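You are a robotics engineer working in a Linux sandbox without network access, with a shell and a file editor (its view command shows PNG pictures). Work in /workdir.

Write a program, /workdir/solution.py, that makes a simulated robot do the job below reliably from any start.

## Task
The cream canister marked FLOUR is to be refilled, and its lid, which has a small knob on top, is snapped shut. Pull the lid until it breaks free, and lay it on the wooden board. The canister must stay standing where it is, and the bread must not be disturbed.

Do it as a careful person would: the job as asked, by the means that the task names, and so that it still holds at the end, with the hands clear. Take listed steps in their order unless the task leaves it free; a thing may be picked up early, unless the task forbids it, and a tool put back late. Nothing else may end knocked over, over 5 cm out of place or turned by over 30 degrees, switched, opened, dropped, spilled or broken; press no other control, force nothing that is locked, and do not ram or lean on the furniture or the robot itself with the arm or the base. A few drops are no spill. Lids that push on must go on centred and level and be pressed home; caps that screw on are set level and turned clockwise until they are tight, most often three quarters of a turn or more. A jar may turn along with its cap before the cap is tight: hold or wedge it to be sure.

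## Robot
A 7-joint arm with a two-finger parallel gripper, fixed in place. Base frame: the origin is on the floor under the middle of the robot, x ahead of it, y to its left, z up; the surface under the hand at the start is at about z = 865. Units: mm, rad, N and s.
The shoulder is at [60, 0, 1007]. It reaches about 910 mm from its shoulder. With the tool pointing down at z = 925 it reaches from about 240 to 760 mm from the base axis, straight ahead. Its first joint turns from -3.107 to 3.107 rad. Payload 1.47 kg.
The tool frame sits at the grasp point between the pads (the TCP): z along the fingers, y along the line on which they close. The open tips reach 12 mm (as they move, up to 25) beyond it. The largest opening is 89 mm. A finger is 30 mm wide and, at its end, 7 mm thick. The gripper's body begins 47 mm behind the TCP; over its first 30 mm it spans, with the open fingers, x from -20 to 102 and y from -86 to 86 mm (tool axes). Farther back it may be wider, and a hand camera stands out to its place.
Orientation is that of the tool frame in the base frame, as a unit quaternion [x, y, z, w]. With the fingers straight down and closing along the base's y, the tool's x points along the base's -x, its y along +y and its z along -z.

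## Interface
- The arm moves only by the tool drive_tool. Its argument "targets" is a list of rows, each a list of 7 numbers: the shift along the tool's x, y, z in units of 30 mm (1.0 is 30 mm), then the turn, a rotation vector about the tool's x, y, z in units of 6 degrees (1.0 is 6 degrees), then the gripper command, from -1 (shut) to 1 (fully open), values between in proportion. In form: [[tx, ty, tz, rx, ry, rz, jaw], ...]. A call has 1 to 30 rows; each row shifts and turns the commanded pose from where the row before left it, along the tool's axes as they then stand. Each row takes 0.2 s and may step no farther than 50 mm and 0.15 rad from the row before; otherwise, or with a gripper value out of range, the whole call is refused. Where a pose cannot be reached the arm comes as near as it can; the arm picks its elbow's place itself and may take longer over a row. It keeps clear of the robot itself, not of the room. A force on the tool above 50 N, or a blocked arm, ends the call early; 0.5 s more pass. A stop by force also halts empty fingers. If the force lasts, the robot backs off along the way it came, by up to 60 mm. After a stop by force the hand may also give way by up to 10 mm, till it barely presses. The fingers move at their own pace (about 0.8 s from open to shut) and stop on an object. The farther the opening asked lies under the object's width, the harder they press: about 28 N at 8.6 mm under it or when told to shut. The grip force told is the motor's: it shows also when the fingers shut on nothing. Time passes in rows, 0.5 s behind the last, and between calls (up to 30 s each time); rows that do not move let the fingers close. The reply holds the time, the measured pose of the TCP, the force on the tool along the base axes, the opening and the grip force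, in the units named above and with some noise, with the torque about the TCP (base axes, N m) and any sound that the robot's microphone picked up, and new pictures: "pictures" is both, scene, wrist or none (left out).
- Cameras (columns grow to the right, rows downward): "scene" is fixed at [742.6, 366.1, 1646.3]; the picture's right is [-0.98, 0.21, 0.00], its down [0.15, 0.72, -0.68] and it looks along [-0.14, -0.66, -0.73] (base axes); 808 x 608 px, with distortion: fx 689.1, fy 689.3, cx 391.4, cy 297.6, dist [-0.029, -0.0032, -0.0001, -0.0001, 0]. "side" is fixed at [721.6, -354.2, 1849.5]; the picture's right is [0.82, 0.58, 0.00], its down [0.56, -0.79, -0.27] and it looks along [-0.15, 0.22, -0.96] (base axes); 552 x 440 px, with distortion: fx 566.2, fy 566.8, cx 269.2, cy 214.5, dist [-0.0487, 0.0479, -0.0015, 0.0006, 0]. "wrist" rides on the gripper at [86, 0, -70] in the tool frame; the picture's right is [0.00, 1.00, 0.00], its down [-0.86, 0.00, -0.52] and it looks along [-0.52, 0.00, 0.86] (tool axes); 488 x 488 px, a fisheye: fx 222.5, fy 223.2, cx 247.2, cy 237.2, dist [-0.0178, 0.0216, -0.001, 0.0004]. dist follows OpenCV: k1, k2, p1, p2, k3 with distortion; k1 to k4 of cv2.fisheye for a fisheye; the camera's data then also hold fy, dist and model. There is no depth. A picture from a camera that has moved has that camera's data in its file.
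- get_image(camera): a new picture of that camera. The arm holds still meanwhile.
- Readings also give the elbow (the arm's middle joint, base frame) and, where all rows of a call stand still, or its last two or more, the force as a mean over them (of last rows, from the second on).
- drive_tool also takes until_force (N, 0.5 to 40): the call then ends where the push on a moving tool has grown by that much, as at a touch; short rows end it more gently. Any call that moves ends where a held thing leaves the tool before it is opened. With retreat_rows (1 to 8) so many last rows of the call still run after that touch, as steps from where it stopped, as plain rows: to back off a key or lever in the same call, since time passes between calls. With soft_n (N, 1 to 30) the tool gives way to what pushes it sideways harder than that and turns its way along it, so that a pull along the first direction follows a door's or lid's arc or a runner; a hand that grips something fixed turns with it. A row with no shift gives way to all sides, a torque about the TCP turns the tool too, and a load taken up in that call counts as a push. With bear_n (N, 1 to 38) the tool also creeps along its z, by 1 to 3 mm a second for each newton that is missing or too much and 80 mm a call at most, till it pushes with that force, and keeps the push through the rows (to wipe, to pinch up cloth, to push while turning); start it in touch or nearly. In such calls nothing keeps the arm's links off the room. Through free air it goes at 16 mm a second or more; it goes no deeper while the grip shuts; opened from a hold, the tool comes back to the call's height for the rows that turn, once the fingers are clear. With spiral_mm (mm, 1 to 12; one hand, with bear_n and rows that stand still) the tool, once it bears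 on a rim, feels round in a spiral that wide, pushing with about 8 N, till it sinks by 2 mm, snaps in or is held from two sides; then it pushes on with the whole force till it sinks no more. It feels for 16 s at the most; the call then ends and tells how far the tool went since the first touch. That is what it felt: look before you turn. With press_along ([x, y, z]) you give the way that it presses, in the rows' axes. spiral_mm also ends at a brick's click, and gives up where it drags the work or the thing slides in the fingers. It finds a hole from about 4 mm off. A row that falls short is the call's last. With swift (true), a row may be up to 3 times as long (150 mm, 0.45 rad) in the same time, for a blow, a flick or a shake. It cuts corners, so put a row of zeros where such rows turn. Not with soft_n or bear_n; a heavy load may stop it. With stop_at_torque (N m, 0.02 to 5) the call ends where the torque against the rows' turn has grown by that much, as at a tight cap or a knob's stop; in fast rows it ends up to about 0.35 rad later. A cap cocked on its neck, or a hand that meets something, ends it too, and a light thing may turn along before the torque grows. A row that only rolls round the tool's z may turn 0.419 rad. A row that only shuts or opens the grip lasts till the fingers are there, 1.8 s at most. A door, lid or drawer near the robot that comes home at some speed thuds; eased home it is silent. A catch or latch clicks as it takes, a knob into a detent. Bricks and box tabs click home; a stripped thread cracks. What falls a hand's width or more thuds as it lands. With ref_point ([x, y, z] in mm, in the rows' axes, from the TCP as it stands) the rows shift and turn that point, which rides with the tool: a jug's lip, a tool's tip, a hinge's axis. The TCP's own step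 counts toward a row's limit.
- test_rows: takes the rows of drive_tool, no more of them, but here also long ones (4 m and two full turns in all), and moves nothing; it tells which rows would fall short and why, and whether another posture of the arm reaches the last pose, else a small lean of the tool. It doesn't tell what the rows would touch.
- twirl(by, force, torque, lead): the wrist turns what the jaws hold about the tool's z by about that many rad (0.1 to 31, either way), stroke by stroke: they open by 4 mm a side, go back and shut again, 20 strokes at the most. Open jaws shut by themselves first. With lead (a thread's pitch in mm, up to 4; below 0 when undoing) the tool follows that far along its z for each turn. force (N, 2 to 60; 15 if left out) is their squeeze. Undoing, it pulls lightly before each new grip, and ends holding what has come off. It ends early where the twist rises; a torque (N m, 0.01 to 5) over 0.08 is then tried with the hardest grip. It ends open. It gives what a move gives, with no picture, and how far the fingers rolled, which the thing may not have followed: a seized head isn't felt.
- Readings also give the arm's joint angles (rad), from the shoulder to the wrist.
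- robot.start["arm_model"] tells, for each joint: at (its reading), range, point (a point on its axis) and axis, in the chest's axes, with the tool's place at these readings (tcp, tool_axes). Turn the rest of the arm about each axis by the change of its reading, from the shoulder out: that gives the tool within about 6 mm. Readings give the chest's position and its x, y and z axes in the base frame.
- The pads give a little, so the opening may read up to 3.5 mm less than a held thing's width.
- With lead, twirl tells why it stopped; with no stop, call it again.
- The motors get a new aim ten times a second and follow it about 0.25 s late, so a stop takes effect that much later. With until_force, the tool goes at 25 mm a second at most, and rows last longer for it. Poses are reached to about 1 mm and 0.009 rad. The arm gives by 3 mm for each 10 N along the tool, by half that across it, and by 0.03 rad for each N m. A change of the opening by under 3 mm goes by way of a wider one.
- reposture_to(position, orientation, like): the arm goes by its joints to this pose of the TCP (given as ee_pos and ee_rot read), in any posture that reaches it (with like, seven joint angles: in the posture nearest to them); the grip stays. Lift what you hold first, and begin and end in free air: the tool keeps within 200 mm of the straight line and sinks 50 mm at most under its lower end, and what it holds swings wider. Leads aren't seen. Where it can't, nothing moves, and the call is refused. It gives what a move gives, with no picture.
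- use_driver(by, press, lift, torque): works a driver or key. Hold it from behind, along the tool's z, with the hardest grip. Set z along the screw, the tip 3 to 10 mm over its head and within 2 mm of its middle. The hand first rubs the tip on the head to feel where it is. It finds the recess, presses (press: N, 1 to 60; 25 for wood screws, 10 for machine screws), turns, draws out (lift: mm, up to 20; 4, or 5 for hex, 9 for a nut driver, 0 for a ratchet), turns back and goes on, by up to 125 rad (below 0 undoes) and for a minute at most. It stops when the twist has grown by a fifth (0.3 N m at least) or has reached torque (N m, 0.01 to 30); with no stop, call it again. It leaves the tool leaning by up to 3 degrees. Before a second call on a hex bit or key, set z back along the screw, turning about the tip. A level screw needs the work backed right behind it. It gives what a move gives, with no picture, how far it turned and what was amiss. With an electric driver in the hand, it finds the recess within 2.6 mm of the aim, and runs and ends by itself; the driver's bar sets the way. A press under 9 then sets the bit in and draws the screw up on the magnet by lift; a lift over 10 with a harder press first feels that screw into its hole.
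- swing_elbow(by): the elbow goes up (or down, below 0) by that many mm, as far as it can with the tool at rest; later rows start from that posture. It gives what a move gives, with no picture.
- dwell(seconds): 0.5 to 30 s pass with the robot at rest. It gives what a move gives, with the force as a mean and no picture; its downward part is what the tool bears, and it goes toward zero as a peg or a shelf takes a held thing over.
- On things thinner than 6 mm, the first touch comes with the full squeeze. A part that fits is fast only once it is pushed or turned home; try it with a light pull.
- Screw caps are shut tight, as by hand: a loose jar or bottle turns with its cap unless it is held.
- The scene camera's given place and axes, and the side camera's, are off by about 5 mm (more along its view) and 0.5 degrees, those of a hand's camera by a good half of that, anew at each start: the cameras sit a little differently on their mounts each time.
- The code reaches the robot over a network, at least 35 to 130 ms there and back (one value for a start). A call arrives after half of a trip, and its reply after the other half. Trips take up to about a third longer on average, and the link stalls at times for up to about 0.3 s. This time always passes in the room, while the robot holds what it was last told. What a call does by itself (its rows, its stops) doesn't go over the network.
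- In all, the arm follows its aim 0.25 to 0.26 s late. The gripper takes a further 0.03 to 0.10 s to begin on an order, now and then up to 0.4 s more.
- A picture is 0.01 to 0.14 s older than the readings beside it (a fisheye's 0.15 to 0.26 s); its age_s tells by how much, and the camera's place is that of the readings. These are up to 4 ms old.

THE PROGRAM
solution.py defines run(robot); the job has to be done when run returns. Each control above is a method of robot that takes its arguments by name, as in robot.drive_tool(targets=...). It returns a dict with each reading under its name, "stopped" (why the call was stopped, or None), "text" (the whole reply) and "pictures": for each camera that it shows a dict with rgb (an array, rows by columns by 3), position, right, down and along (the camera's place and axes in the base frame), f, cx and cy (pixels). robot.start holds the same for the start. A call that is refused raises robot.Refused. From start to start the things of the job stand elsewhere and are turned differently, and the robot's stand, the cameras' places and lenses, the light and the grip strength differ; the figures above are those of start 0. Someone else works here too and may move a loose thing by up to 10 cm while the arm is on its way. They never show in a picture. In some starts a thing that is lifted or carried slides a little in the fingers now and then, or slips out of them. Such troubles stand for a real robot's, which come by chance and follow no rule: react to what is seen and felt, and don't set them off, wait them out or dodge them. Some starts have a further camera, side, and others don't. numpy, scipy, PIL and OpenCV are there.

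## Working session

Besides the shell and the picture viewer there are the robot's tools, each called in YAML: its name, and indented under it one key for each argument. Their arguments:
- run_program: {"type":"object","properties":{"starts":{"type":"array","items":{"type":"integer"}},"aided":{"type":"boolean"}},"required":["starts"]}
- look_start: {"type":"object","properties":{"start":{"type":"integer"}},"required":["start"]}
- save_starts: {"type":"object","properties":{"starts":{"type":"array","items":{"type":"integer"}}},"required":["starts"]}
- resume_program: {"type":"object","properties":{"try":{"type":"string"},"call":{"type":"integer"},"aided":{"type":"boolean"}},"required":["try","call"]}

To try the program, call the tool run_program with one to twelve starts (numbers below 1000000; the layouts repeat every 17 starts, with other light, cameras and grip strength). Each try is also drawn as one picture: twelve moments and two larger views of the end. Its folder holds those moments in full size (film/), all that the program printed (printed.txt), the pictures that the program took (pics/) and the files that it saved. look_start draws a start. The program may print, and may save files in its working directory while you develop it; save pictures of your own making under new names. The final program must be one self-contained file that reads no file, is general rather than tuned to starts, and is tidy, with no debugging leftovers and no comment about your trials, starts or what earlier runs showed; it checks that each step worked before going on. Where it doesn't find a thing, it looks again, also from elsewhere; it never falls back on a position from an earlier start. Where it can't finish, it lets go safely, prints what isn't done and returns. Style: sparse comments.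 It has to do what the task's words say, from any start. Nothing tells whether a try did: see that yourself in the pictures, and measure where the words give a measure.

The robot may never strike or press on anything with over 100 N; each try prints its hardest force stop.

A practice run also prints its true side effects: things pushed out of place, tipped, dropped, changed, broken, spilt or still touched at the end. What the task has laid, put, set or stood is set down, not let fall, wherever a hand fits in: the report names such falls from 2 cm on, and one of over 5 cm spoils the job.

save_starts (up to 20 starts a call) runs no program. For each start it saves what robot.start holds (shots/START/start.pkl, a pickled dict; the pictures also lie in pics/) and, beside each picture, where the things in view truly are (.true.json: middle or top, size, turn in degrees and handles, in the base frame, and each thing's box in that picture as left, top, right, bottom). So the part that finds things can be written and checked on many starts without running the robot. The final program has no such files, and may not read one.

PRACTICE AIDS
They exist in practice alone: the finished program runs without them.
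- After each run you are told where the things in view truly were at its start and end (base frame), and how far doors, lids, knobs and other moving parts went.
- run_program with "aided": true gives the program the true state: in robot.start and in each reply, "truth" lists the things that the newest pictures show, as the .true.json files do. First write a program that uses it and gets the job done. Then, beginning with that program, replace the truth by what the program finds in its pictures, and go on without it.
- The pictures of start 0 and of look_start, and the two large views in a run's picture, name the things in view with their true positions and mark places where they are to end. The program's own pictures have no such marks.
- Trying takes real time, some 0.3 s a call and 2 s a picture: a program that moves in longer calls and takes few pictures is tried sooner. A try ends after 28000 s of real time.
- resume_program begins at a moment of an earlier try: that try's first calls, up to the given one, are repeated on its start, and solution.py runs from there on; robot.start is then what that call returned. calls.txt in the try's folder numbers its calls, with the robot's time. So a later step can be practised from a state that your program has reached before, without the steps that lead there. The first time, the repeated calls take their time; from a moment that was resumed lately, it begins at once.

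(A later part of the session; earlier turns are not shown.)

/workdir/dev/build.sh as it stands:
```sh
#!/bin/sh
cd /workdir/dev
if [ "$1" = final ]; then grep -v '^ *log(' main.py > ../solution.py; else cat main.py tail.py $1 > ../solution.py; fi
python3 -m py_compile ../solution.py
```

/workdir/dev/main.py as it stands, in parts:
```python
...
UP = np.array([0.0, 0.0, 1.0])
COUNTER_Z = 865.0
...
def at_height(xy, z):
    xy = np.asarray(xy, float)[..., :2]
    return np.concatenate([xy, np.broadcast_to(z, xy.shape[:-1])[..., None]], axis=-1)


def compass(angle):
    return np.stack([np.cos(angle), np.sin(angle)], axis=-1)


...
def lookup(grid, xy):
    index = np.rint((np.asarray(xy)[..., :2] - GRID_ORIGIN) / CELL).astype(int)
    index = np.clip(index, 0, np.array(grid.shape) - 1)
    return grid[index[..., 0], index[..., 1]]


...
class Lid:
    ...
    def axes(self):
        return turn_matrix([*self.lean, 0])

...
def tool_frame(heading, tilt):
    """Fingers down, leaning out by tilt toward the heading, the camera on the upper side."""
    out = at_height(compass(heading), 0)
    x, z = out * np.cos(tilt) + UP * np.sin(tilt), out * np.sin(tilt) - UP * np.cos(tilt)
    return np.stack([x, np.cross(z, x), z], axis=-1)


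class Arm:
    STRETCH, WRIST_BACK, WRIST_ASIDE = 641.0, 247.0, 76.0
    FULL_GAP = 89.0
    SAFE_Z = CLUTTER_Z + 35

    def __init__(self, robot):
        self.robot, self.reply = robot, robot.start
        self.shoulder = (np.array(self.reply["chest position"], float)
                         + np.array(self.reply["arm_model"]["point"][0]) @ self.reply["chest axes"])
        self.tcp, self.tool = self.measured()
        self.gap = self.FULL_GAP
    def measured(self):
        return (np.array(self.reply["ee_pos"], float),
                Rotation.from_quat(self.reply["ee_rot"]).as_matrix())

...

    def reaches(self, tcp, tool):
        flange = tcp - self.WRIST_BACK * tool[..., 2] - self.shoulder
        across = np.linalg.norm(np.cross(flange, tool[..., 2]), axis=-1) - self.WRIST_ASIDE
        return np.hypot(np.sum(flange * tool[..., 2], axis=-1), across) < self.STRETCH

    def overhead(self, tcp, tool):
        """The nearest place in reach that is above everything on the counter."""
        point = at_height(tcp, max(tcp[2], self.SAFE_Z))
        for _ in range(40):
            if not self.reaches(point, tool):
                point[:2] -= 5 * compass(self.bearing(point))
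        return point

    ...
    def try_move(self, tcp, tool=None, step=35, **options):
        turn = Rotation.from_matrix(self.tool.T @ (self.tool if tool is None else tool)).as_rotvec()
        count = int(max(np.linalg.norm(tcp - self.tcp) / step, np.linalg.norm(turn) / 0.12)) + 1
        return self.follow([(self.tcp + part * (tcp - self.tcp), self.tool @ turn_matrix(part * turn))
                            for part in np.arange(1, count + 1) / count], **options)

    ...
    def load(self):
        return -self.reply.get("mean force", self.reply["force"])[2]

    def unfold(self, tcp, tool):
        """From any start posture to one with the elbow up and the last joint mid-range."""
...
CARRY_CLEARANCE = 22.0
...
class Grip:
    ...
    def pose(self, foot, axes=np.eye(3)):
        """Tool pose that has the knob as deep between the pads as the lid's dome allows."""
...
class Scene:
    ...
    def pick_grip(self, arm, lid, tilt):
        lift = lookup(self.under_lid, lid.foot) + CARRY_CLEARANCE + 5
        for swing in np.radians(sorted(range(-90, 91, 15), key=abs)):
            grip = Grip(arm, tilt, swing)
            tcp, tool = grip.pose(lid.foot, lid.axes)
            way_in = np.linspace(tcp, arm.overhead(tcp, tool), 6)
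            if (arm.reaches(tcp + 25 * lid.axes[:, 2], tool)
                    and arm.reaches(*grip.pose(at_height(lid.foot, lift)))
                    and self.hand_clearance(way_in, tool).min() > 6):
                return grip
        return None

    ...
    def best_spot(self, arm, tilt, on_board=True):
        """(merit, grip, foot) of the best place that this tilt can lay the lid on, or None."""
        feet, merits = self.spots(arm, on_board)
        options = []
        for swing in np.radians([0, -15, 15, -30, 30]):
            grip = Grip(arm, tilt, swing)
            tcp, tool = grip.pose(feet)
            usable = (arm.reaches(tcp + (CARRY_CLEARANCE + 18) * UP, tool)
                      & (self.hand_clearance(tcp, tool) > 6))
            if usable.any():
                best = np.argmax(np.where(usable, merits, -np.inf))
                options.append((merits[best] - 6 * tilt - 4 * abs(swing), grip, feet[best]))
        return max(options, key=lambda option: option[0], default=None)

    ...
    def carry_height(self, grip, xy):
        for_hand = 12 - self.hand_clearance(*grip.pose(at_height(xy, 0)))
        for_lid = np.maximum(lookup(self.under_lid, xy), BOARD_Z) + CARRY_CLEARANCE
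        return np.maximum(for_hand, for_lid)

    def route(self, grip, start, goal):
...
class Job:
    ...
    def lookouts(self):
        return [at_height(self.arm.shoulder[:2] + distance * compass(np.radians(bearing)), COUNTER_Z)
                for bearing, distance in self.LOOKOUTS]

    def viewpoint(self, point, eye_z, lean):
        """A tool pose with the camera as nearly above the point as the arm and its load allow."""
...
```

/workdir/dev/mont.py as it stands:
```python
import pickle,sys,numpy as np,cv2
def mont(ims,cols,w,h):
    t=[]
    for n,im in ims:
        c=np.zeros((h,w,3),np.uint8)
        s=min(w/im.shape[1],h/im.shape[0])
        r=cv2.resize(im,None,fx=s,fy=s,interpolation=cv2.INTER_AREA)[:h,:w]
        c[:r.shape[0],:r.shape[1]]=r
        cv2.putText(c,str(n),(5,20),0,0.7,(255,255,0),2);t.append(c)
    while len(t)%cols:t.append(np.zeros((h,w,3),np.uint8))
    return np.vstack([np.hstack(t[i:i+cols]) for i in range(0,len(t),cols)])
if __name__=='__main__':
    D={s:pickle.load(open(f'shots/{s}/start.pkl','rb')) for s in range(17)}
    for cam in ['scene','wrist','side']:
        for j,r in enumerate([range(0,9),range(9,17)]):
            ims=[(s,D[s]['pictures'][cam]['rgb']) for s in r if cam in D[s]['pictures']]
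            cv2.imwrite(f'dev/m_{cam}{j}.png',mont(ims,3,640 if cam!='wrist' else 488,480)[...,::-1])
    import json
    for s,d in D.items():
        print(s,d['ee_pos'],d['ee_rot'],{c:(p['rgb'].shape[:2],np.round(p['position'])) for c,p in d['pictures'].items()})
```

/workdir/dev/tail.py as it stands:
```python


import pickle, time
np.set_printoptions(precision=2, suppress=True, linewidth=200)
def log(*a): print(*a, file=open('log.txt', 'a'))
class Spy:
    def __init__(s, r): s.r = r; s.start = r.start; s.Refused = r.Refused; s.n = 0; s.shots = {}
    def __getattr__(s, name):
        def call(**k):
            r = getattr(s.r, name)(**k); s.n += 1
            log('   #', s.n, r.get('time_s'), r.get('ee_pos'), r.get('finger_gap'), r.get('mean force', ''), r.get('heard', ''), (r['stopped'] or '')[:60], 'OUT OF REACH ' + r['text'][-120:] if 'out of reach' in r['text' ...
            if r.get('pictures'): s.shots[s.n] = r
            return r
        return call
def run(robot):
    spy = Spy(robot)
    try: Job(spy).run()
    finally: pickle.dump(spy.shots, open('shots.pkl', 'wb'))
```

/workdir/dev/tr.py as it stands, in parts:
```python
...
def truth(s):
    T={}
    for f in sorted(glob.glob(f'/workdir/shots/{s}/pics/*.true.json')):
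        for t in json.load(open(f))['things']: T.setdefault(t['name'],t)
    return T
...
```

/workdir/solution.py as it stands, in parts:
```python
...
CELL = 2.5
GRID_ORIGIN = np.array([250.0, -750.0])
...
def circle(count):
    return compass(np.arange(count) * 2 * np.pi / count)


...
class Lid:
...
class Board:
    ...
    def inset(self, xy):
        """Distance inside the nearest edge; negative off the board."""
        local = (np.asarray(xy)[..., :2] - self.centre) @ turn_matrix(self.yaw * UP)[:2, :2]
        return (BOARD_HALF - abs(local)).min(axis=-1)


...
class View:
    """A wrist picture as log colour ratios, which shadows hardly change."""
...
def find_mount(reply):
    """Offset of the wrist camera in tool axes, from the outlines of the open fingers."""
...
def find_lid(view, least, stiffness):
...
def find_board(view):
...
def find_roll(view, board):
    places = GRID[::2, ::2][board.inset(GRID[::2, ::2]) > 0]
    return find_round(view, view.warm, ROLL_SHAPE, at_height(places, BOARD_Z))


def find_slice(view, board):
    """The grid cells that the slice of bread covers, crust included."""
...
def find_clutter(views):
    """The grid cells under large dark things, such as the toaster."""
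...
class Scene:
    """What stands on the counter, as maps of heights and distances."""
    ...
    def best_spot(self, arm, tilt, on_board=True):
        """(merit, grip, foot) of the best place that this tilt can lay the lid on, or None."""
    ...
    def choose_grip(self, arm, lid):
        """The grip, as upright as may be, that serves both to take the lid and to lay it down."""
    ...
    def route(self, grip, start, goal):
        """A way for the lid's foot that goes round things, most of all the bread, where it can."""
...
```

View /workdir/runs/010_start4/film.png

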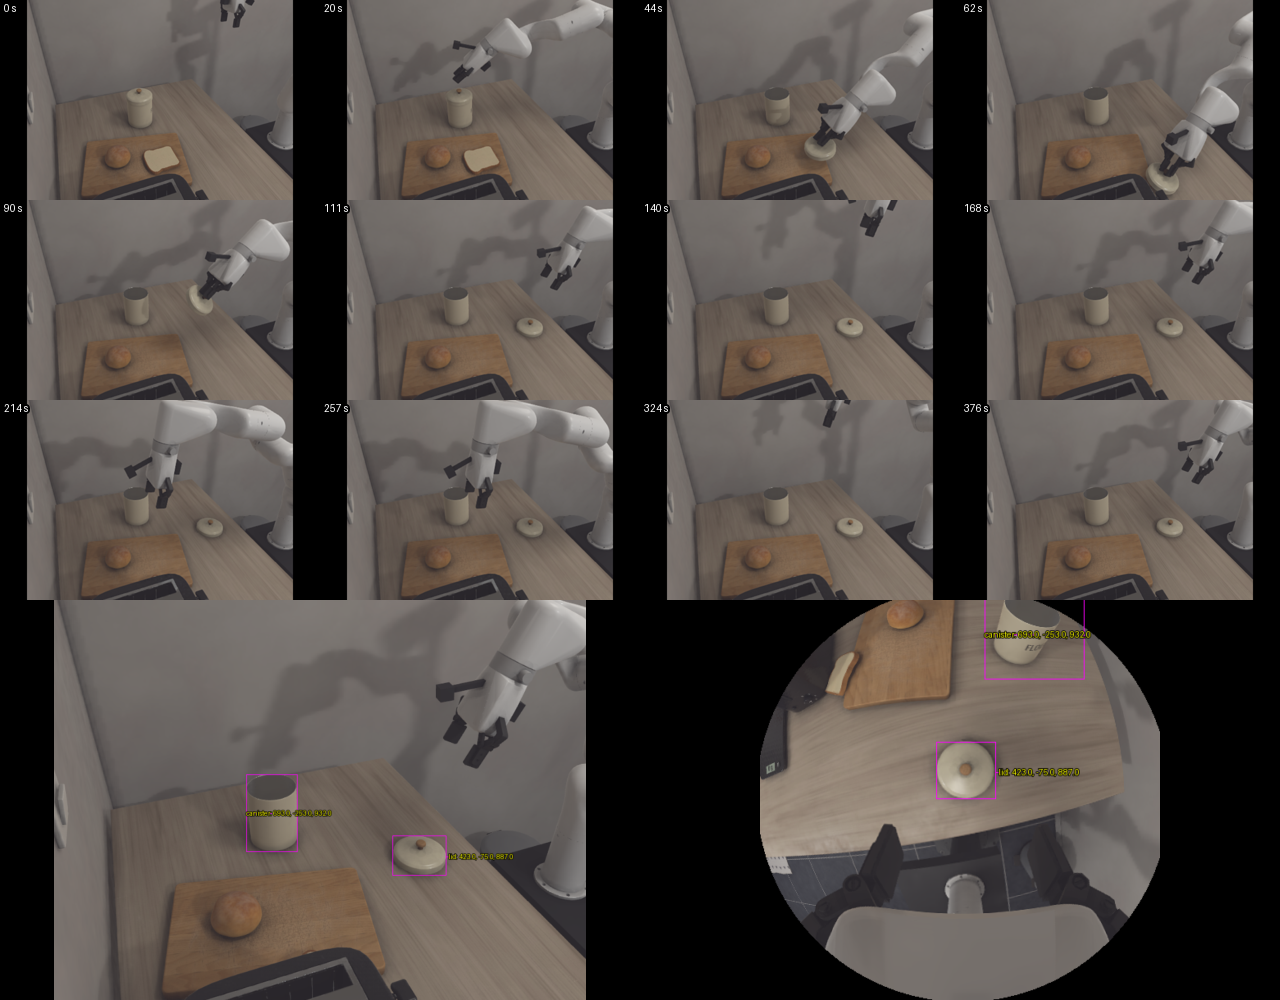

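```bash
cd /workdir/runs; python3 - <<'E'
import pickle, numpy as np
np.set_printoptions(precision=2, suppress=True, linewidth=200)
for d in ['010_start4','009_start0','010_start8','010_start9']:
    S=pickle.load(open(d+'/shots.pkl','rb'))
    print(d)
    for k,r in S.items():
        if k<40: print(k, np.array(r['ee_pos']), np.array(r['joint angles']), r['elbow'])
S=pickle.load(open('010_start4/shots.pkl','rb'))
print(S[21]['text'])
s=pickle.load(open('/workdir/shots/4/start.pkl','rb'))
for k,v in s['arm_model'].items(): print(k, np.array(v))
E
sed -n 15,32p 010_start4/calls.txt | cut -c1-300
```

```text
010_start4
4 [ 567.2 -136.2 1285.5] [-0.32  0.23  0.08  0.87 -0.02  1.78  0.01] [175.8, -31.4, 1279.6]
6 [ 698.     6.3 1150.1] [-0.08  0.54  0.18  0.83 -0.1   1.57  0.04] [258.2, -7.8, 1232.2]
8 [ 637.7 -211.8 1105.6] [-0.3   0.13 -0.06  1.64  0.01  0.93  0.  ] [142.2, -30.6, 1289.7]
11 [ 678.2 -228.5 1066.3] [-0.3   0.15 -0.06  1.94  0.02  0.27 -0.01] [149.0, -30.5, 1287.1]
19 [ 677.9 -228.5 1076.9] [-0.3   0.14 -0.06  1.92  0.02  0.3  -0.01] [146.2, -32.5, 1290.1]
21 [615.8  50.9 984.8] [-0.18 -0.04  0.24  2.43 -0.23 -0.05  0.21] [101.0, 5.1, 1300.6]
25 [597.   86.8 946. ] [-0.17 -0.01  0.3   2.49 -0.17 -0.08  0.14] [109.6, 3.9, 1299.7]
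29 [ 598.6   80.5 1096.3] [-0.03 -0.26  0.17  2.27  0.09  0.36 -0.07] [33.2, 12.5, 1301.9]
34 [ 592.9  145.9 1097.8] [ 0.   -0.24  0.26  2.26  0.17  0.34 -0.13] [42.5, 12.9, 1303.7]
37 [ 251.8  -50.2 1263.9] [-0.21 -1.33 -0.    2.31 -0.04  1.37  0.04] [-204.4, 57.7, 1128.6]
39 [ 506.3    8.3 1125.9] [-0.05 -0.64  0.07  2.51  0.07  0.49 -0.04] [-72.6, 10.7, 1274.1]
009_start0
4 [ 566.8 -136.1 1285. ] [-0.28  0.22  0.02  0.89 -0.01  1.77  0.  ] [169.1, -30.8, 1282.2]
6 [ 683.5  -69.8 1150.4] [-0.16  0.46  0.08  0.95 -0.04  1.52  0.02] [236.0, -26.1, 1245.7]
8 [ 526.2 -318.7 1104.2] [-0.43 -0.04 -0.16  1.85 -0.01  0.9   0.01] [91.9, -24.4, 1303.6]
11 [ 562.3 -345.2 1065.2] [-0.43  0.01 -0.17  2.06  0.01  0.38 -0.01] [106.8, -31.0, 1297.1]
19 [ 561.  -344.9 1078.2] [-0.43 -0.01 -0.17  2.04  0.    0.42 -0.  ] [99.8, -28.2, 1300.0]
21 [ 545.8 -142.1  965.3] [-0.26 -0.18 -0.04  2.57 -0.03  0.05  0.02] [60.7, -2.0, 1304.3]
23 [674.5  65.  967.4] [ 0.03  0.16  0.07  2.17 -0.04  0.12  0.03] [159.0, 8.4, 1287.7]
25 [901.1 -21.5 965.3] [-0.04  0.99  0.02  0.85 -0.03  0.6   0.01] [332.9, -7.4, 1123.5]
32 [ 570.1 -135.9 1286.2] [-0.21  0.24 -0.07  0.85  0.02  1.78 -0.01] [176.9, -28.8, 1277.6]
34 [ 684.   -70.5 1152.4] [-0.1   0.46 -0.01  0.94  0.01  1.53  0.  ] [237.0, -18.0, 1246.2]
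36 [ 832.4  -20.  1100.7] [-0.03  0.72  0.01  0.86 -0.02  0.99  0.01] [292.2, -9.5, 1192.0]
010_start8
4 [ 567.3 -136.2 1285.3] [-0.26  0.23 -0.01  0.88  0.    1.77  0.  ] [176.3, -29.9, 1282.6]
6 [ 678.8 -130.4 1150.4] [-0.22  0.49  0.01  0.9  -0.    1.54  0.  ] [241.6, -38.9, 1237.9]
8 [ 567.1 -406.5 1104.6] [-0.51  0.27 -0.2   1.47  0.07  0.97 -0.04] [167.9, -72.1, 1277.3]
11 [ 601.  -438.2 1067.9] [-0.51  0.29 -0.19  1.69  0.11  0.46 -0.07] [171.0, -76.6, 1272.0]
19 [ 600.4 -439.2 1077.6] [-0.51  0.29 -0.19  1.67  0.11  0.49 -0.07] [171.6, -77.5, 1272.8]
21 [ 540.  -305.1  975.3] [-0.41  0.   -0.16  2.35 -0.01  0.09  0.01] [103.2, -25.9, 1301.9]
23 [537.  -81.5 964.8] [-0.14 -0.25 -0.04  2.65  0.    0.04 -0.01] [37.6, 1.2, 1304.8]
25 [722.   -2.5 964.4] [-0.02  0.3   0.02  2.   -0.03  0.15  0.02] [193.1, -0.8, 1273.4]
27 [886.9 -80.7 965.6] [-0.1   0.92  0.    0.99  0.    0.54 -0.  ] [322.5, -25.1, 1143.7]
35 [ 567.5 -134.8 1283.6] [-0.21  0.21 -0.07  0.9   0.02  1.76 -0.01] [174.0, -25.8, 1281.4]
37 [ 679.9 -130.  1150.8] [-0.18  0.5  -0.05  0.89  0.03  1.55 -0.01] [242.2, -35.7, 1239.0]
39 [ 822.8  -69.2 1101.6] [-0.08  0.71 -0.01  0.86  0.01  1.03 -0.  ] [289.8, -19.9, 1196.9]
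010_start9
4 [ 567.3 -136.1 1285. ] [-0.23  0.23 -0.05  0.87  0.02  1.78 -0.01] [174.2, -31.2, 1278.6]
6 [ 696.1    5.8 1153.7] [-0.02  0.59  0.06  0.73 -0.04  1.65  0.01] [265.6, -2.3, 1218.7]
8 [ 481.2 -257.1 1104.9] [-0.31 -0.29 -0.21  2.09 -0.08  0.9   0.06] [21.4, -1.6, 1300.1]
11 [ 515.6 -283.8 1066.7] [-0.32 -0.21 -0.23  2.23 -0.09  0.52  0.06] [45.8, -6.8, 1304.2]
19 [ 516.  -283.8 1077.9] [-0.32 -0.22 -0.22  2.2  -0.09  0.55  0.06] [43.1, -5.4, 1302.9]
21 [536.1 -94.9 964.5] [-0.13 -0.24 -0.08  2.58 -0.06  0.19  0.04] [38.9, -1.5, 1303.8]
23 [646.  132.3 965.1] [ 0.16  0.12  0.07  2.17 -0.03  0.24  0.03] [145.6, 16.6, 1290.6]
25 [883.4  94.7 965.4] [ 0.1   0.99  0.02  0.8  -0.02  0.74  0.01] [334.8, 31.2, 1122.6]
32 [ 567.8 -136.  1284.3] [-0.17  0.22 -0.13  0.89  0.04  1.77 -0.02] [172.3, -27.7, 1279.8]
34 [ 694.     5.9 1152.5] [ 0.02  0.57 -0.02  0.76  0.01  1.64 -0.  ] [260.5, 2.3, 1228.7]
36 [ 819.3   90.1 1098.5] [ 0.11  0.7   0.02  0.89 -0.01  1.01  0.01] [284.4, 28.2, 1198.6]
time_s: 44.0
ee_pos: [615.8, 50.9, 984.8]
ee_rot: [0.92, 0.039, 0.39, -0.007]
force: [-0.8, 27.4, 3.7]
mean force: [0.03, 0.28, -1.01]
ft_torque: [-1.68, 0.18, -1.65]
finger_gap: 21.2
finger_force: 23.2
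joint angles: [-0.183, -0.038, 0.237, 2.433, -0.229, -0.054, 0.208]
elbow: [101.0, 5.1, 1300.6]
joints allow a turn about the tool's z of: [2.967, -3.142]
chest position: [-1.5, 1.6, 1007.0]
chest axes: [[1.0, 0.0004, 0.0015], [-0.0004, 1.0, -0.0015], [-0.0015, 0.0015, 1.0]]
stops so far: 1
stopped in row 2: the arm was blocked; the commanded pose is now the measured one
at [-1.15 -0.22  0.    1.49  0.    1.87  1.99]
range [[-3.05  3.05]
 [-2.02  2.06]
 [-3.05  3.05]
 [-0.05  3.16]
 [-3.05  3.05]
 [-1.66  3.11]
 [-3.05  3.05]]
point [[  60.     0.     0. ]
 [  60.     0.     0. ]
 [  33.6   59.2  285.7]
 [  54.5   12.4  297.4]
 [ 178.7 -265.5  472.3]
 [ 178.7 -265.5  472.3]
 [ 209.7 -334.9  375.3]]
axis [[ 0.    0.    1.  ]
 [ 0.91  0.41  0.  ]
 [-0.09  0.2   0.98]
 [ 0.91  0.41 -0.  ]
 [ 0.39 -0.87  0.29]
 [ 0.91  0.41 -0.  ]
 [-0.    0.   -1.  ]]
slides [False False False False False False False]
tcp [ 209.7 -334.9  225.5]
tool_axes [[-1.  0.  0.]
 [ 0.  1.  0.]
 [-0.  0. -1.]]
15 29.1 s drive_tool
16 32.5 s drive_tool
17 34.1 s drive_tool
18 34.8 s drive_tool
19 37.7 s drive_tool
20 42.5 s drive_tool
21 44.0 s drive_tool
22 44.7 s drive_tool
23 45.4 s drive_tool
24 46.3 s drive_tool
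25 49.1 s drive_tool
26 50.5 s drive_tool
27 51.7 s drive_tool
28 54.0 s drive_tool
29 56.5 s drive_tool
30 60.3 s drive_tool
31 61.7 s drive_tool
32 62.9 s drive_tool
```

```bash
cd /workdir/dev; cat > k1.py <<'E'
import pickle, numpy as np, glob
from scipy.spatial.transform import Rotation as R
np.set_printoptions(precision=3, suppress=True, linewidth=200)
s=pickle.load(open('/workdir/shots/4/start.pkl','rb'))
M={k:np.array(v) for k,v in s['arm_model'].items()}
def fk(q):
    P=M['point'].astype(float).copy(); A=M['axis'].astype(float).copy(); t=M['tcp'].astype(float).copy(); T=M['tool_axes'].astype(float).copy()
    for i in range(7):
        r=R.from_rotvec(A[i]/np.linalg.norm(A[i])*(q[i]-M['at'][i]))
        if i<6:
            P[i+1:]=r.apply(P[i+1:]-P[i])+P[i]; A[i+1:]=r.apply(A[i+1:])
        t=r.apply(t-P[i])+P[i]; T=r.apply(T)
    return P,A,t,T
def sv(q):
    P,A,t,T=fk(q)
    J=np.vstack([np.cross(A,(t-P)/1000).T, A.T*0.3])
    return np.linalg.svd(J)[1]
if __name__=='__main__':
    P,A,t,T=fk(np.zeros(7)); print(P,A,t,T)
    for d in ['010_start4','009_start0','010_start8','010_start9']:
        S=pickle.load(open('/workdir/runs/'+d+'/shots.pkl','rb'))
        print(d)
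        for k,r in S.items():
            if k<40: print(k, np.array(r['ee_pos']), np.array(r['joint angles']), sv(r['joint angles'])[-2:])
E
python3 k1.py
```

```text
[[ 60.      0.      0.   ]
 [ 60.      0.      0.   ]
 [ 59.935  -0.034 292.961]
 [112.508  -0.04  293.042]
 [ 35.022   0.008 635.446]
 [ 35.022   0.008 635.446]
 [-41.004   0.021 732.432]] [[ 0.  0.  1.]
 [-0.  1.  0.]
 [-0.  0.  1.]
 [ 0.  1. -0.]
 [-0.  0.  1.]
 [-0.  1. -0.]
 [-0.  0.  1.]] [-40.996   0.062 882.232] [[-1. -0. -0.]
 [ 0. -1.  0.]
 [-0.  0.  1.]]
010_start4
4 [ 567.2 -136.2 1285.5] [-0.316  0.234  0.077  0.866 -0.024  1.784  0.007] [0.193 0.045]
6 [ 698.     6.3 1150.1] [-0.082  0.539  0.176  0.834 -0.101  1.574  0.042] [0.215 0.041]
8 [ 637.7 -211.8 1105.6] [-0.298  0.133 -0.056  1.641  0.005  0.932  0.   ] [0.139 0.102]
11 [ 678.2 -228.5 1066.3] [-0.298  0.147 -0.056  1.939  0.021  0.272 -0.014] [0.125 0.059]
19 [ 677.9 -228.5 1076.9] [-0.297  0.136 -0.059  1.922  0.019  0.3   -0.014] [0.124 0.062]
21 [615.8  50.9 984.8] [-0.183 -0.038  0.237  2.433 -0.229 -0.054  0.208] [0.138 0.013]
25 [597.   86.8 946. ] [-0.175 -0.009  0.305  2.489 -0.166 -0.082  0.14 ] [0.137 0.007]
29 [ 598.6   80.5 1096.3] [-0.028 -0.255  0.171  2.274  0.086  0.361 -0.068] [0.134 0.075]
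34 [ 592.9  145.9 1097.8] [ 0.    -0.237  0.262  2.26   0.175  0.339 -0.134] [0.135 0.071]
37 [ 251.8  -50.2 1263.9] [-0.213 -1.328 -0.002  2.307 -0.035  1.374  0.038] [0.233 0.146]
39 [ 506.3    8.3 1125.9] [-0.052 -0.637  0.066  2.506  0.065  0.489 -0.04 ] [0.14  0.118]
009_start0
4 [ 566.8 -136.1 1285. ] [-0.281  0.218  0.024  0.892 -0.005  1.766  0.   ] [0.191 0.048]
6 [ 683.5  -69.8 1150.4] [-0.161  0.459  0.082  0.955 -0.038  1.525  0.017] [0.207 0.052]
8 [ 526.2 -318.7 1104.2] [-0.435 -0.038 -0.161  1.848 -0.012  0.899  0.01 ] [0.136 0.112]
11 [ 562.3 -345.2 1065.2] [-0.435  0.007 -0.169  2.056  0.009  0.382 -0.007] [0.127 0.069]
19 [ 561.  -344.9 1078.2] [-0.431 -0.007 -0.171  2.035  0.002  0.419 -0.002] [0.126 0.074]
21 [ 545.8 -142.1  965.3] [-0.255 -0.176 -0.035  2.573 -0.033  0.047  0.023] [0.135 0.035]
23 [674.5  65.  967.4] [ 0.03   0.164  0.073  2.166 -0.044  0.117  0.03 ] [0.134 0.041]
25 [901.1 -21.5 965.3] [-0.035  0.99   0.021  0.855 -0.03   0.599  0.012] [0.14  0.049]
32 [ 570.1 -135.9 1286.2] [-0.209  0.243 -0.073  0.852  0.021  1.784 -0.005] [0.193 0.044]
34 [ 684.   -70.5 1152.4] [-0.105  0.463 -0.012  0.942  0.005  1.529  0.002] [0.207 0.051]
36 [ 832.4  -20.  1100.7] [-0.031  0.717  0.014  0.864 -0.016  0.988  0.005] [0.172 0.046]
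010_start8
4 [ 567.3 -136.2 1285.3] [-0.258  0.227 -0.005  0.878  0.002  1.775  0.002] [0.192 0.046]
6 [ 678.8 -130.4 1150.4] [-0.218  0.492  0.014  0.901 -0.002  1.545  0.002] [0.21  0.047]
8 [ 567.1 -406.5 1104.6] [-0.51   0.267 -0.197  1.473  0.068  0.974 -0.042] [0.148 0.091]
11 [ 601.  -438.2 1067.9] [-0.513  0.295 -0.187  1.689  0.106  0.463 -0.072] [0.111 0.089]
19 [ 600.4 -439.2 1077.6] [-0.513  0.29  -0.19   1.669  0.106  0.49  -0.072] [0.109 0.092]
21 [ 540.  -305.1  975.3] [-0.407  0.002 -0.161  2.347 -0.007  0.089  0.007] [0.136 0.031]
23 [537.  -81.5 964.8] [-0.136 -0.253 -0.035  2.649  0.     0.044 -0.007] [0.133 0.042]
25 [722.   -2.5 964.4] [-0.024  0.297  0.019  1.995 -0.028  0.147  0.017] [0.13  0.054]
27 [886.9 -80.7 965.6] [-0.098  0.916  0.     0.986  0.     0.538 -0.002] [0.132 0.063]
35 [ 567.5 -134.8 1283.6] [-0.208  0.215 -0.072  0.902  0.017  1.761 -0.01 ] [0.192 0.048]
37 [ 679.9 -130.  1150.8] [-0.182  0.501 -0.047  0.887  0.03   1.552 -0.012] [0.211 0.046]
39 [ 822.8  -69.2 1101.6] [-0.084  0.71  -0.012  0.857  0.01   1.03  -0.002] [0.176 0.045]
010_start9
4 [ 567.3 -136.1 1285. ] [-0.229  0.229 -0.049  0.874  0.016  1.778 -0.007] [0.192 0.046]
6 [ 696.1    5.8 1153.7] [-0.017  0.586  0.059  0.731 -0.037  1.648  0.014] [0.223 0.032]
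8 [ 481.2 -257.1 1104.9] [-0.314 -0.29  -0.206  2.094 -0.084  0.895  0.059] [0.146 0.122]
11 [ 515.6 -283.8 1066.7] [-0.321 -0.211 -0.225  2.225 -0.091  0.517  0.063] [0.133 0.091]
19 [ 516.  -283.8 1077.9] [-0.321 -0.22  -0.223  2.199 -0.091  0.552  0.063] [0.133 0.095]
21 [536.1 -94.9 964.5] [-0.126 -0.243 -0.079  2.58  -0.059  0.19   0.04 ] [0.137 0.056]
23 [646.  132.3 965.1] [ 0.157  0.124  0.065  2.168 -0.031  0.241  0.03 ] [0.132 0.054]
25 [883.4  94.7 965.4] [ 0.105  0.99   0.023  0.803 -0.024  0.738  0.009] [0.156 0.043]
32 [ 567.8 -136.  1284.3] [-0.169  0.223 -0.131  0.888  0.042  1.77  -0.016] [0.192 0.047]
34 [ 694.     5.9 1152.5] [ 0.016  0.567 -0.016  0.764  0.012  1.635 -0.002] [0.221 0.035]
36 [ 819.3   90.1 1098.5] [ 0.11   0.698  0.016  0.888 -0.012  1.012  0.005] [0.173 0.048]
```

```bash
cd /workdir/dev; python3 - <<'E'
s=open('main.py').read()
old=s[s.index('    def reaches(self, tcp, tool):'):s.index('    def overhead(self')]
new='''    def posture(self, tcp, tool):
        """Distance from shoulder to wrist, and the bend of the wrist, with the elbow up."""
        flange = tcp - self.WRIST_BACK * tool[..., 2] - self.shoulder
        along = np.sum(flange * tool[..., 2], axis=-1)
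        across = np.linalg.norm(np.cross(flange, tool[..., 2]), axis=-1) - self.WRIST_ASIDE
        span = np.hypot(along, across)
        cosine = (span ** 2 + self.FOREARM ** 2 - self.UPPER_ARM ** 2) / (2 * span * self.FOREARM)
        return span, np.arctan2(across, along) - np.arccos(np.minimum(cosine, 1)) - self.FOREARM_KINK

    def reaches(self, tcp, tool):
        """A straight elbow or wrist is singular: there the arm cannot hold the tool steady."""
        span, bend = self.posture(tcp, tool)
        return (span < self.STRETCH) & (bend > self.LEAST_BEND)

'''
s=s.replace(old,new)
s=s.replace('''    STRETCH, WRIST_BACK, WRIST_ASIDE = 641.0, 247.0, 76.0
''','''    UPPER_ARM, FOREARM, FOREARM_KINK, WRIST_BACK, WRIST_ASIDE = 297.7, 351.1, 0.223, 247.0, 76.0
    STRETCH, LEAST_BEND = 641.0, 0.19
''')
s=s.replace('''            if (arm.reaches(tcp + 25 * lid.axes[:, 2], tool)
''','''            if (arm.reaches(np.vstack([way_in, tcp + 25 * lid.axes[:, 2]]), tool).all()
''')
s=s.replace('''        lift = lookup(self.under_lid, lid.foot) + CARRY_CLEARANCE + 5
        for swing''','''        for swing''')
s=s.replace('''            way_in = np.linspace(tcp, arm.overhead(tcp, tool), 6)
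''','''            way_in = np.linspace(tcp, arm.overhead(tcp, tool), 6)
            lift = self.carry_height(grip, lid.foot) + 5
''')
s=s.replace('''            usable = (arm.reaches(tcp + (CARRY_CLEARANCE + 18) * UP, tool)
''','''            usable = (arm.reaches(tcp, tool) & arm.reaches(tcp + (CARRY_CLEARANCE + 18) * UP, tool)
''')
s=s.replace('''        return np.maximum(for_hand, for_lid)
''','''        height = np.maximum(for_hand, for_lid)
        for _ in range(15):
            bend = grip.arm.posture(*grip.pose(at_height(xy, height)))[1]
            height = height + 8 * (bend <= Arm.LEAST_BEND)
        return height
''')
open('main.py','w').write(s)
E
cat t3.py
```

```text
import sys;sys.path.insert(0,'..')
from solution import *
import solution; solution.log=print
from mont import mont
ims=[]
for s in [17,18,19,20,22,23,24,25]:
    S=pickle.load(open(f'../runs/006_start{s}/shots.pkl','rb'));m=find_mount(S['over'])
    class R: start=S['start']
    arm=Arm(R);w,v,h=[View(S[n],m) for n in['over','board','h1']];lid=find_lid(h,.4,.3);b=find_board(v)
    t=time.time();sc=Scene(b,find_roll(v,b),find_slice(v,b),lid.foot[:2],find_clutter([w,v]));t1=time.time()
    g=sc.choose_grip(arm,lid);t2=time.time();_,g2,spot=sc.best_spot(arm,g.tilt)
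    r=sc.route(g2,at_height(lid.foot,1022),spot);t3=time.time()
    print(s,np.degrees([g.tilt,g.swing,g2.swing]),spot,b.inset(spot).round(1),lookup(sc.bread_gap,spot).round(1),len(r),np.diff([t,t1,t2,t3]),len(HAND))
    im=cv2.cvtColor(np.clip((sc.heights-860)**.5*17,0,255).astype(np.uint8),cv2.COLOR_GRAY2RGB)
    for p in r: cv2.circle(im,tuple(((p[:2]-GRID_ORIGIN)/CELL).astype(int)[::-1]),2,(int(min(255,(p[2]-909)*6)),200,0),-1)
    cv2.circle(im,tuple(((spot[:2]-GRID_ORIGIN)/CELL).astype(int)[::-1]),22,(0,255,255),1)
    ims.append((s,im[:,50:470]))
cv2.imwrite('o.png',mont(ims,4,420,340)[...,::-1])
```

```bash
cd /workdir/dev; cat tr.py; python3 -c "
from tr import truth
for s in range(17):
    t=truth(s); print(s, {k:(v.get('middle') or v.get('top'), v.get('turn') or v.get('turned')) for k,v in t.items() if k in('canister','board','toaster')} if isinstance(t,dict) else t[:2])
" | cut -c1-260
```

```text
import json,glob
def truth(s):
    T={}
    for f in sorted(glob.glob(f'/workdir/shots/{s}/pics/*.true.json')):
        for t in json.load(open(f))['things']: T.setdefault(t['name'],t)
    return T
if __name__=='__main__':
  for s in range(17):
    T=truth(s)
    print(s,[(k,[v for a,v in t.items() if a not in('box','name','corners','tilt')]) for k,t in T.items()])
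0 {'canister': (None, None), 'board': ([766.0, -77.0, 887.0], None)}
1 {'canister': (None, None), 'board': ([888.0, -72.0, 887.0], None)}
2 {'canister': (None, None), 'board': ([815.0, 9.0, 887.0], None)}
3 {'canister': (None, None), 'board': ([820.0, -135.0, 887.0], None)}
4 {'canister': (None, None), 'board': ([776.0, 4.0, 887.0], None)}
5 {'canister': (None, None), 'board': ([823.0, -106.0, 887.0], None)}
6 {'canister': (None, None), 'board': ([800.0, -146.0, 887.0], None)}
7 {'canister': (None, None), 'board': ([665.0, -20.0, 887.0], None)}
8 {'canister': (None, None), 'board': ([759.0, -148.0, 887.0], None)}
9 {'canister': (None, None), 'board': ([767.0, 4.0, 887.0], None)}
10 {'canister': (None, None), 'board': ([727.0, -19.0, 887.0], None)}
11 {'canister': (None, None), 'board': ([788.0, -37.0, 887.0], None)}
12 {'canister': (None, None), 'board': ([722.0, 21.0, 887.0], None)}
13 {'canister': (None, None), 'board': ([775.0, -104.0, 887.0], None)}
14 {'canister': (None, None), 'board': ([631.0, -81.0, 887.0], None)}
15 {'canister': (None, None), 'board': ([735.0, 70.0, 887.0], None)}
16 {'canister': (None, None), 'board': ([735.0, -30.0, 887.0], None)}
```

```bash
cd /workdir/dev; python3 -c "
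from tr import truth
for k,v in truth(0).items(): print(k,v)
print(truth(4).keys())"
```

```text
canister {'name': 'canister', 'centre': [565.0, -348.0, 932.0], 'size': [106.0, 106.0, 135.0], 'yaw': 58.0, 'tilt': 0, 'foot_top_z': [865.0, 1000.0], 'box': [372, 241, 445, 315]}
board {'name': 'board', 'top': [766.0, -77.0, 887.0], 'size': [331.0, 225.0], 'yaw': -7.0}
lid {'name': 'lid', 'centre': [565.0, -348.0, 1008.0], 'size': [112.0, 112.0, 44.0], 'yaw': 58.0, 'tilt': 0, 'foot_top_z': [986.0, 1030.0], 'handles': [[565.0, -348.0, 1025.0]], 'box': [370, 199, 448, 259]}
slice of bread {'name': 'slice of bread', 'centre': [677.0, -49.0, 894.0], 'corners': [[730.0, -91.0, 894.0], [722.0, 2.0, 894.0], [621.0, -10.0, 898.0], [630.0, -99.0, 897.0]], 'top_z': 900.0, 'box': [323, 419, 428, 515]}
dict_keys(['canister', 'board'])
```

```bash
cd /workdir/dev; ./build.sh; cat > t4.py <<'E'
import sys,glob;sys.path.insert(0,'..')
from solution import *
import solution; solution.log=lambda *a:None
from mont import mont
ims=[]
for s in map(int,sys.argv[1:]):
    d=sorted(glob.glob(f'../runs/*_start{s}/shots.pkl'))[-1]
    S=list(pickle.load(open(d,'rb')).values());m=find_mount(S[0])
    if m is None: m=find_mount(S[1])
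    class R: start=pickle.load(open(f'../shots/{s}/start.pkl','rb'))
    arm=Arm(R);w,v,h=[View(S[n],m) for n in range(3)];lid=find_lid(h,.4,.3);b=find_board(v)
    lid=Lid(lid.foot,np.zeros(2))
    t=time.time();sc=Scene(b,find_roll(v,b),find_slice(v,b),lid.foot[:2],find_clutter([w,v]));t1=time.time()
    g=sc.choose_grip(arm,lid);t2=time.time();_,g2,spot=sc.best_spot(arm,g.tilt)
    r=sc.route(g2,at_height(lid.foot,1022),spot);t3=time.time()
    span,bend=arm.posture(*g2.pose(r))
    print(s,np.degrees([g.tilt,g.swing,g2.swing]),spot,b.inset(spot).round(1),lookup(sc.bread_gap,spot).round(1),len(r),np.diff([t,t1,t2,t3]),'span',span.max().round(),'bend',bend.min().round(2), 'minbread',lookup(sc.bread_gap,r).min().round())
    im=cv2.cvtColor(np.clip((sc.heights-860)**.5*17,0,255).astype(np.uint8),cv2.COLOR_GRAY2RGB)
    for p in r: cv2.circle(im,tuple(((p[:2]-GRID_ORIGIN)/CELL).astype(int)[::-1]),2,(int(min(255,(p[2]-909)*6)),200,0),-1)
    cv2.circle(im,tuple(((spot[:2]-GRID_ORIGIN)/CELL).astype(int)[::-1]),22,(0,255,255),1)
    ims.append((s,im[:,50:470]))
cv2.imwrite('o.png',mont(ims,4,336,272)[...,::-1])
E
python3 t4.py 0 1 2 3 4 5 6 7 8 9
```

```text
0 [40.  0.  0.] [905. -20. 887.] 49.1 9.8 54 [0.75 1.91 2.51] span 643.0 bend 0.22 minbread -28.0
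1 [20.  0.  0.] [812.5  57.5 887. ] 49.1 9.0 42 [0.68 1.71 2.73] span 621.0 bend 0.7 minbread 9.0
2 [40.  0.  0.] [ 887.5 -122.5  887. ] 49.8 9.7 31 [0.74 1.83 2.6 ] span 627.0 bend 0.32 minbread 10.0
3 [0. 0. 0.] [702.5 -42.5 887. ] 49.2 9.1 33 [0.67 1.8  2.28] span 603.0 bend 1.22 minbread 9.0
4 [45.  0.  0.] [920.   52.5 887. ] 49.1 9.7 46 [0.89 1.88 2.64] span 644.0 bend 0.23 minbread -13.0
5 [5. 0. 0.] [740.  20. 887.] 48.8 10.3 41 [0.66 1.4  2.45] span 615.0 bend 1.04 minbread 10.0
6 [40.  0.  0.] [ 862.5 -282.5  887. ] 50.0 10.4 35 [0.58 1.7  2.56] span 638.0 bend 0.3 minbread 10.0
7 [0. 0. 0.] [652.5 130.  887. ] 49.1 8.9 51 [0.68 1.94 2.65] span 613.0 bend 1.07 minbread 8.0
8 [40.  0.  0.] [892.5 -80.  887. ] 49.8 9.3 67 [0.65 1.44 2.5 ] span 622.0 bend 0.19 minbread 9.0
9 [35.  0.  0.] [887.5  95.  887. ] 48.9 10.0 62 [0.72 1.78 2.5 ] span 636.0 bend 0.2 minbread 8.0
```

View /workdir/dev/o.png

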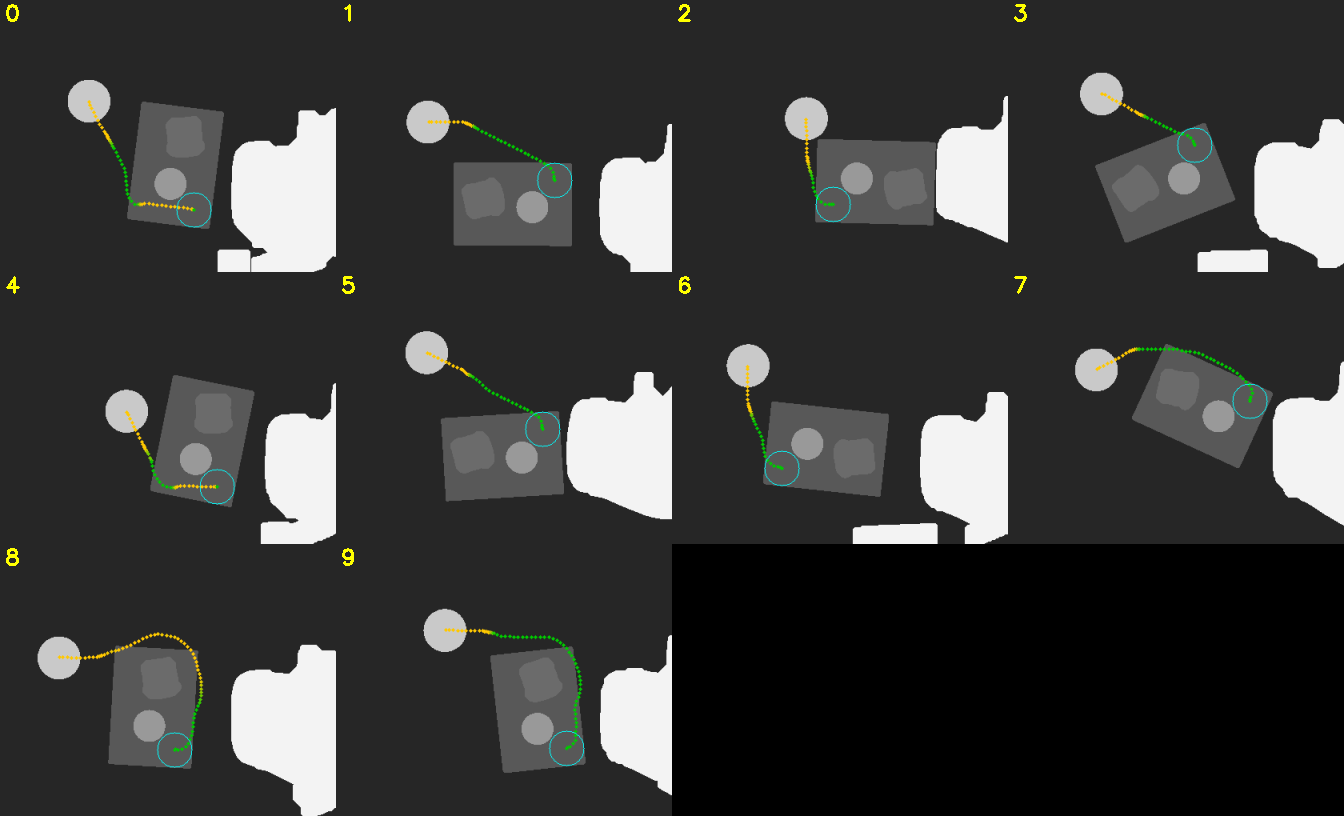

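```bash
cd /workdir/dev; cat > exp4.py <<'E'

def run(robot):
    spy = Spy(robot); job = Job(spy); arm = job.arm
    arm.unfold(*job.viewpoint(job.lookouts()[0], COUNTER_Z + 510, 15))
    for tilt in (45, 15):
      for target in (630, 641, 644, 646, 647.5):
        for b in (-0.2, -0.05):
            tool = tool_frame(b, np.radians(tilt))
            for r in np.arange(600, 900, .5):
                tcp = at_height(arm.shoulder[:2] + r * compass(b), 1080)
                if arm.posture(tcp, tool)[0] > target: break
            ok = arm.try_move(tcp, tool, step=14); e1 = arm.measured()[0] - tcp
            ok2 = arm.try_move(tcp, tool, rest=4)
            print(tilt, target, ok, ok2, e1, arm.measured()[0] - tcp, arm.reply['joint angles'][3], arm.reply['force'])
E
./build.sh exp4.py
```

```text
(no output)
```

run_program:
  starts: [4]
  aided: true

```text
start 4: the program ran to its end; ended at 91 s after 42 calls; force stops 0; side effects: none; picture: runs/011_start4/film.png
truly, at the start (base frame, mm): canister middle [684.0, -231.0, 932.0], turned -104.0 degrees; board top [776.0, 4.0, 887.0], turned -12.0 degrees
truly, at the end (base frame, mm): canister middle [684.0, -231.0, 932.0], turned -104.0 degrees; board top [776.0, 4.0, 887.0], turned -12.0 degrees; bread roll middle [833.0, -16.0, 910.0]; wooden board middle [776.0, 4.0, 876.0], turned -12.0 degrees; slice of bread middle [690.0, 38.0, 894.0]; lid middle [684.0, -231.0, 1008.0], turned -104.0 degrees; table light switch middle [1042.0, 0.0, 1199.0], turned to 8.0 degrees (shut -8.0, open 8.0); toaster lever middle [801.0, 300.0, 991.0], slid to -0.0 (shut 0.0, open 76.0); toaster browning dial middle [692.0, 270.0, 903.0], turned to 100.0 degrees (shut 0.0, open 250.0); toaster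 middle [832.0, 300.0, 960.0], turned -90.0 degrees
truly, parts that move: table light switch turns from -8 (shut) to 8 (open) degrees: 8 at the start, 8 to 8 on the way, 8 at the end; toaster lever slides from 0 (shut) to 76 (open) mm: -0 at the start, -0 to -0 on the way, -0 at the end; toaster browning dial turns from 0 (shut) to 250 (open) degrees: 100 at the start, 100 to 100 on the way, 100 at the end
45 630 True True [ 0.1 -0.2 -0.6] [ 0.  -0.3 -0.1] 0.885 [0.3, -0.2, 1.1]
45 630 True True [ 0.03  0.48 -1.2 ] [-0.17  0.28 -0.7 ] 0.892 [-1.0, 0.6, 0.5]
45 641 True True [ 0.03  0.58 -0.1 ] [0.03 0.78 0.  ] 0.716 [-0.5, -0.5, 0.8]
45 641 True True [-0.15  0.06 -0.6 ] [0.05 1.16 0.  ] 0.71 [0.3, 0.3, -0.3]
45 644 True True [ 0.2   0.08 -0.4 ] [ 0.3   0.58 -0.2 ] 0.63 [-0.9, 0.7, 0.1]
45 644 True True [ 0.75 -0.07  0.2 ] [0.75 0.13 0.1 ] 0.614 [-0.1, -0.4, 0.1]
45 646 True True [0.44 0.18 0.  ] [0.44 0.68 0.3 ] 0.567 [0.6, 0.4, 0.1]
45 646 True True [-0.14  0.83  0.7 ] [-0.04  0.73  0.3 ] 0.578 [-0.1, -0.1, -1.2]
45 647.5 True True [-0.53  0.37  0.7 ] [-0.43  0.67  0.5 ] 0.546 [-0.6, -0.4, 0.0]
45 647.5 True True [-1.34  0.01  1.6 ] [-1.04  1.11  0.1 ] 0.564 [-0.5, 0.0, 0.9]
15 630 True True [-0.93  0.67 -0.3 ] [-0.63  0.97 -0.6 ] 0.899 [-0.5, 0.1, 0.0]
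15 630 True True [0.17 0.99 0.6 ] [-0.03  1.09  0.5 ] 0.887 [-0.4, 0.0, 1.0]
15 641 True True [-0.28  1.26 -1.  ] [-0.48  0.76 -0.4 ] 0.724 [0.5, 0.5, 0.3]
15 641 True True [ 0.19  0.71 -0.3 ] [ 0.09  0.31 -0.2 ] 0.714 [0.2, -0.4, 0.6]
15 644 True True [0.08 0.55 0.1 ] [ 0.18  0.85 -0.3 ] 0.665 [0.3, -0.3, -0.4]
15 644 True True [-0.81  0.86  0.4 ] [-1.01  0.76  1.2 ] 0.656 [0.1, -0.1, -0.3]
15 646 True True [ 0.13 -0.05 -0.6 ] [0.13 0.25 0.  ] 0.593 [0.3, -0.1, 0.1]
15 646 True True [-0.21  1.39  0.9 ] [-0.31  1.29  0.7 ] 0.579 [-0.6, -0.3, 0.3]
15 647.5 True True [-0.34  0.55  0.  ] [-0.24  0.95 -0.2 ] 0.538 [-0.4, 0.8, -0.4]
15 647.5 True True [-0.61  1.26  0.2 ] [-0.61  0.96  0.3 ] 0.531 [0.0, -0.1, -0.6]
```

```bash
cd /workdir/dev; ./build.sh
```

```text
(no output)
```

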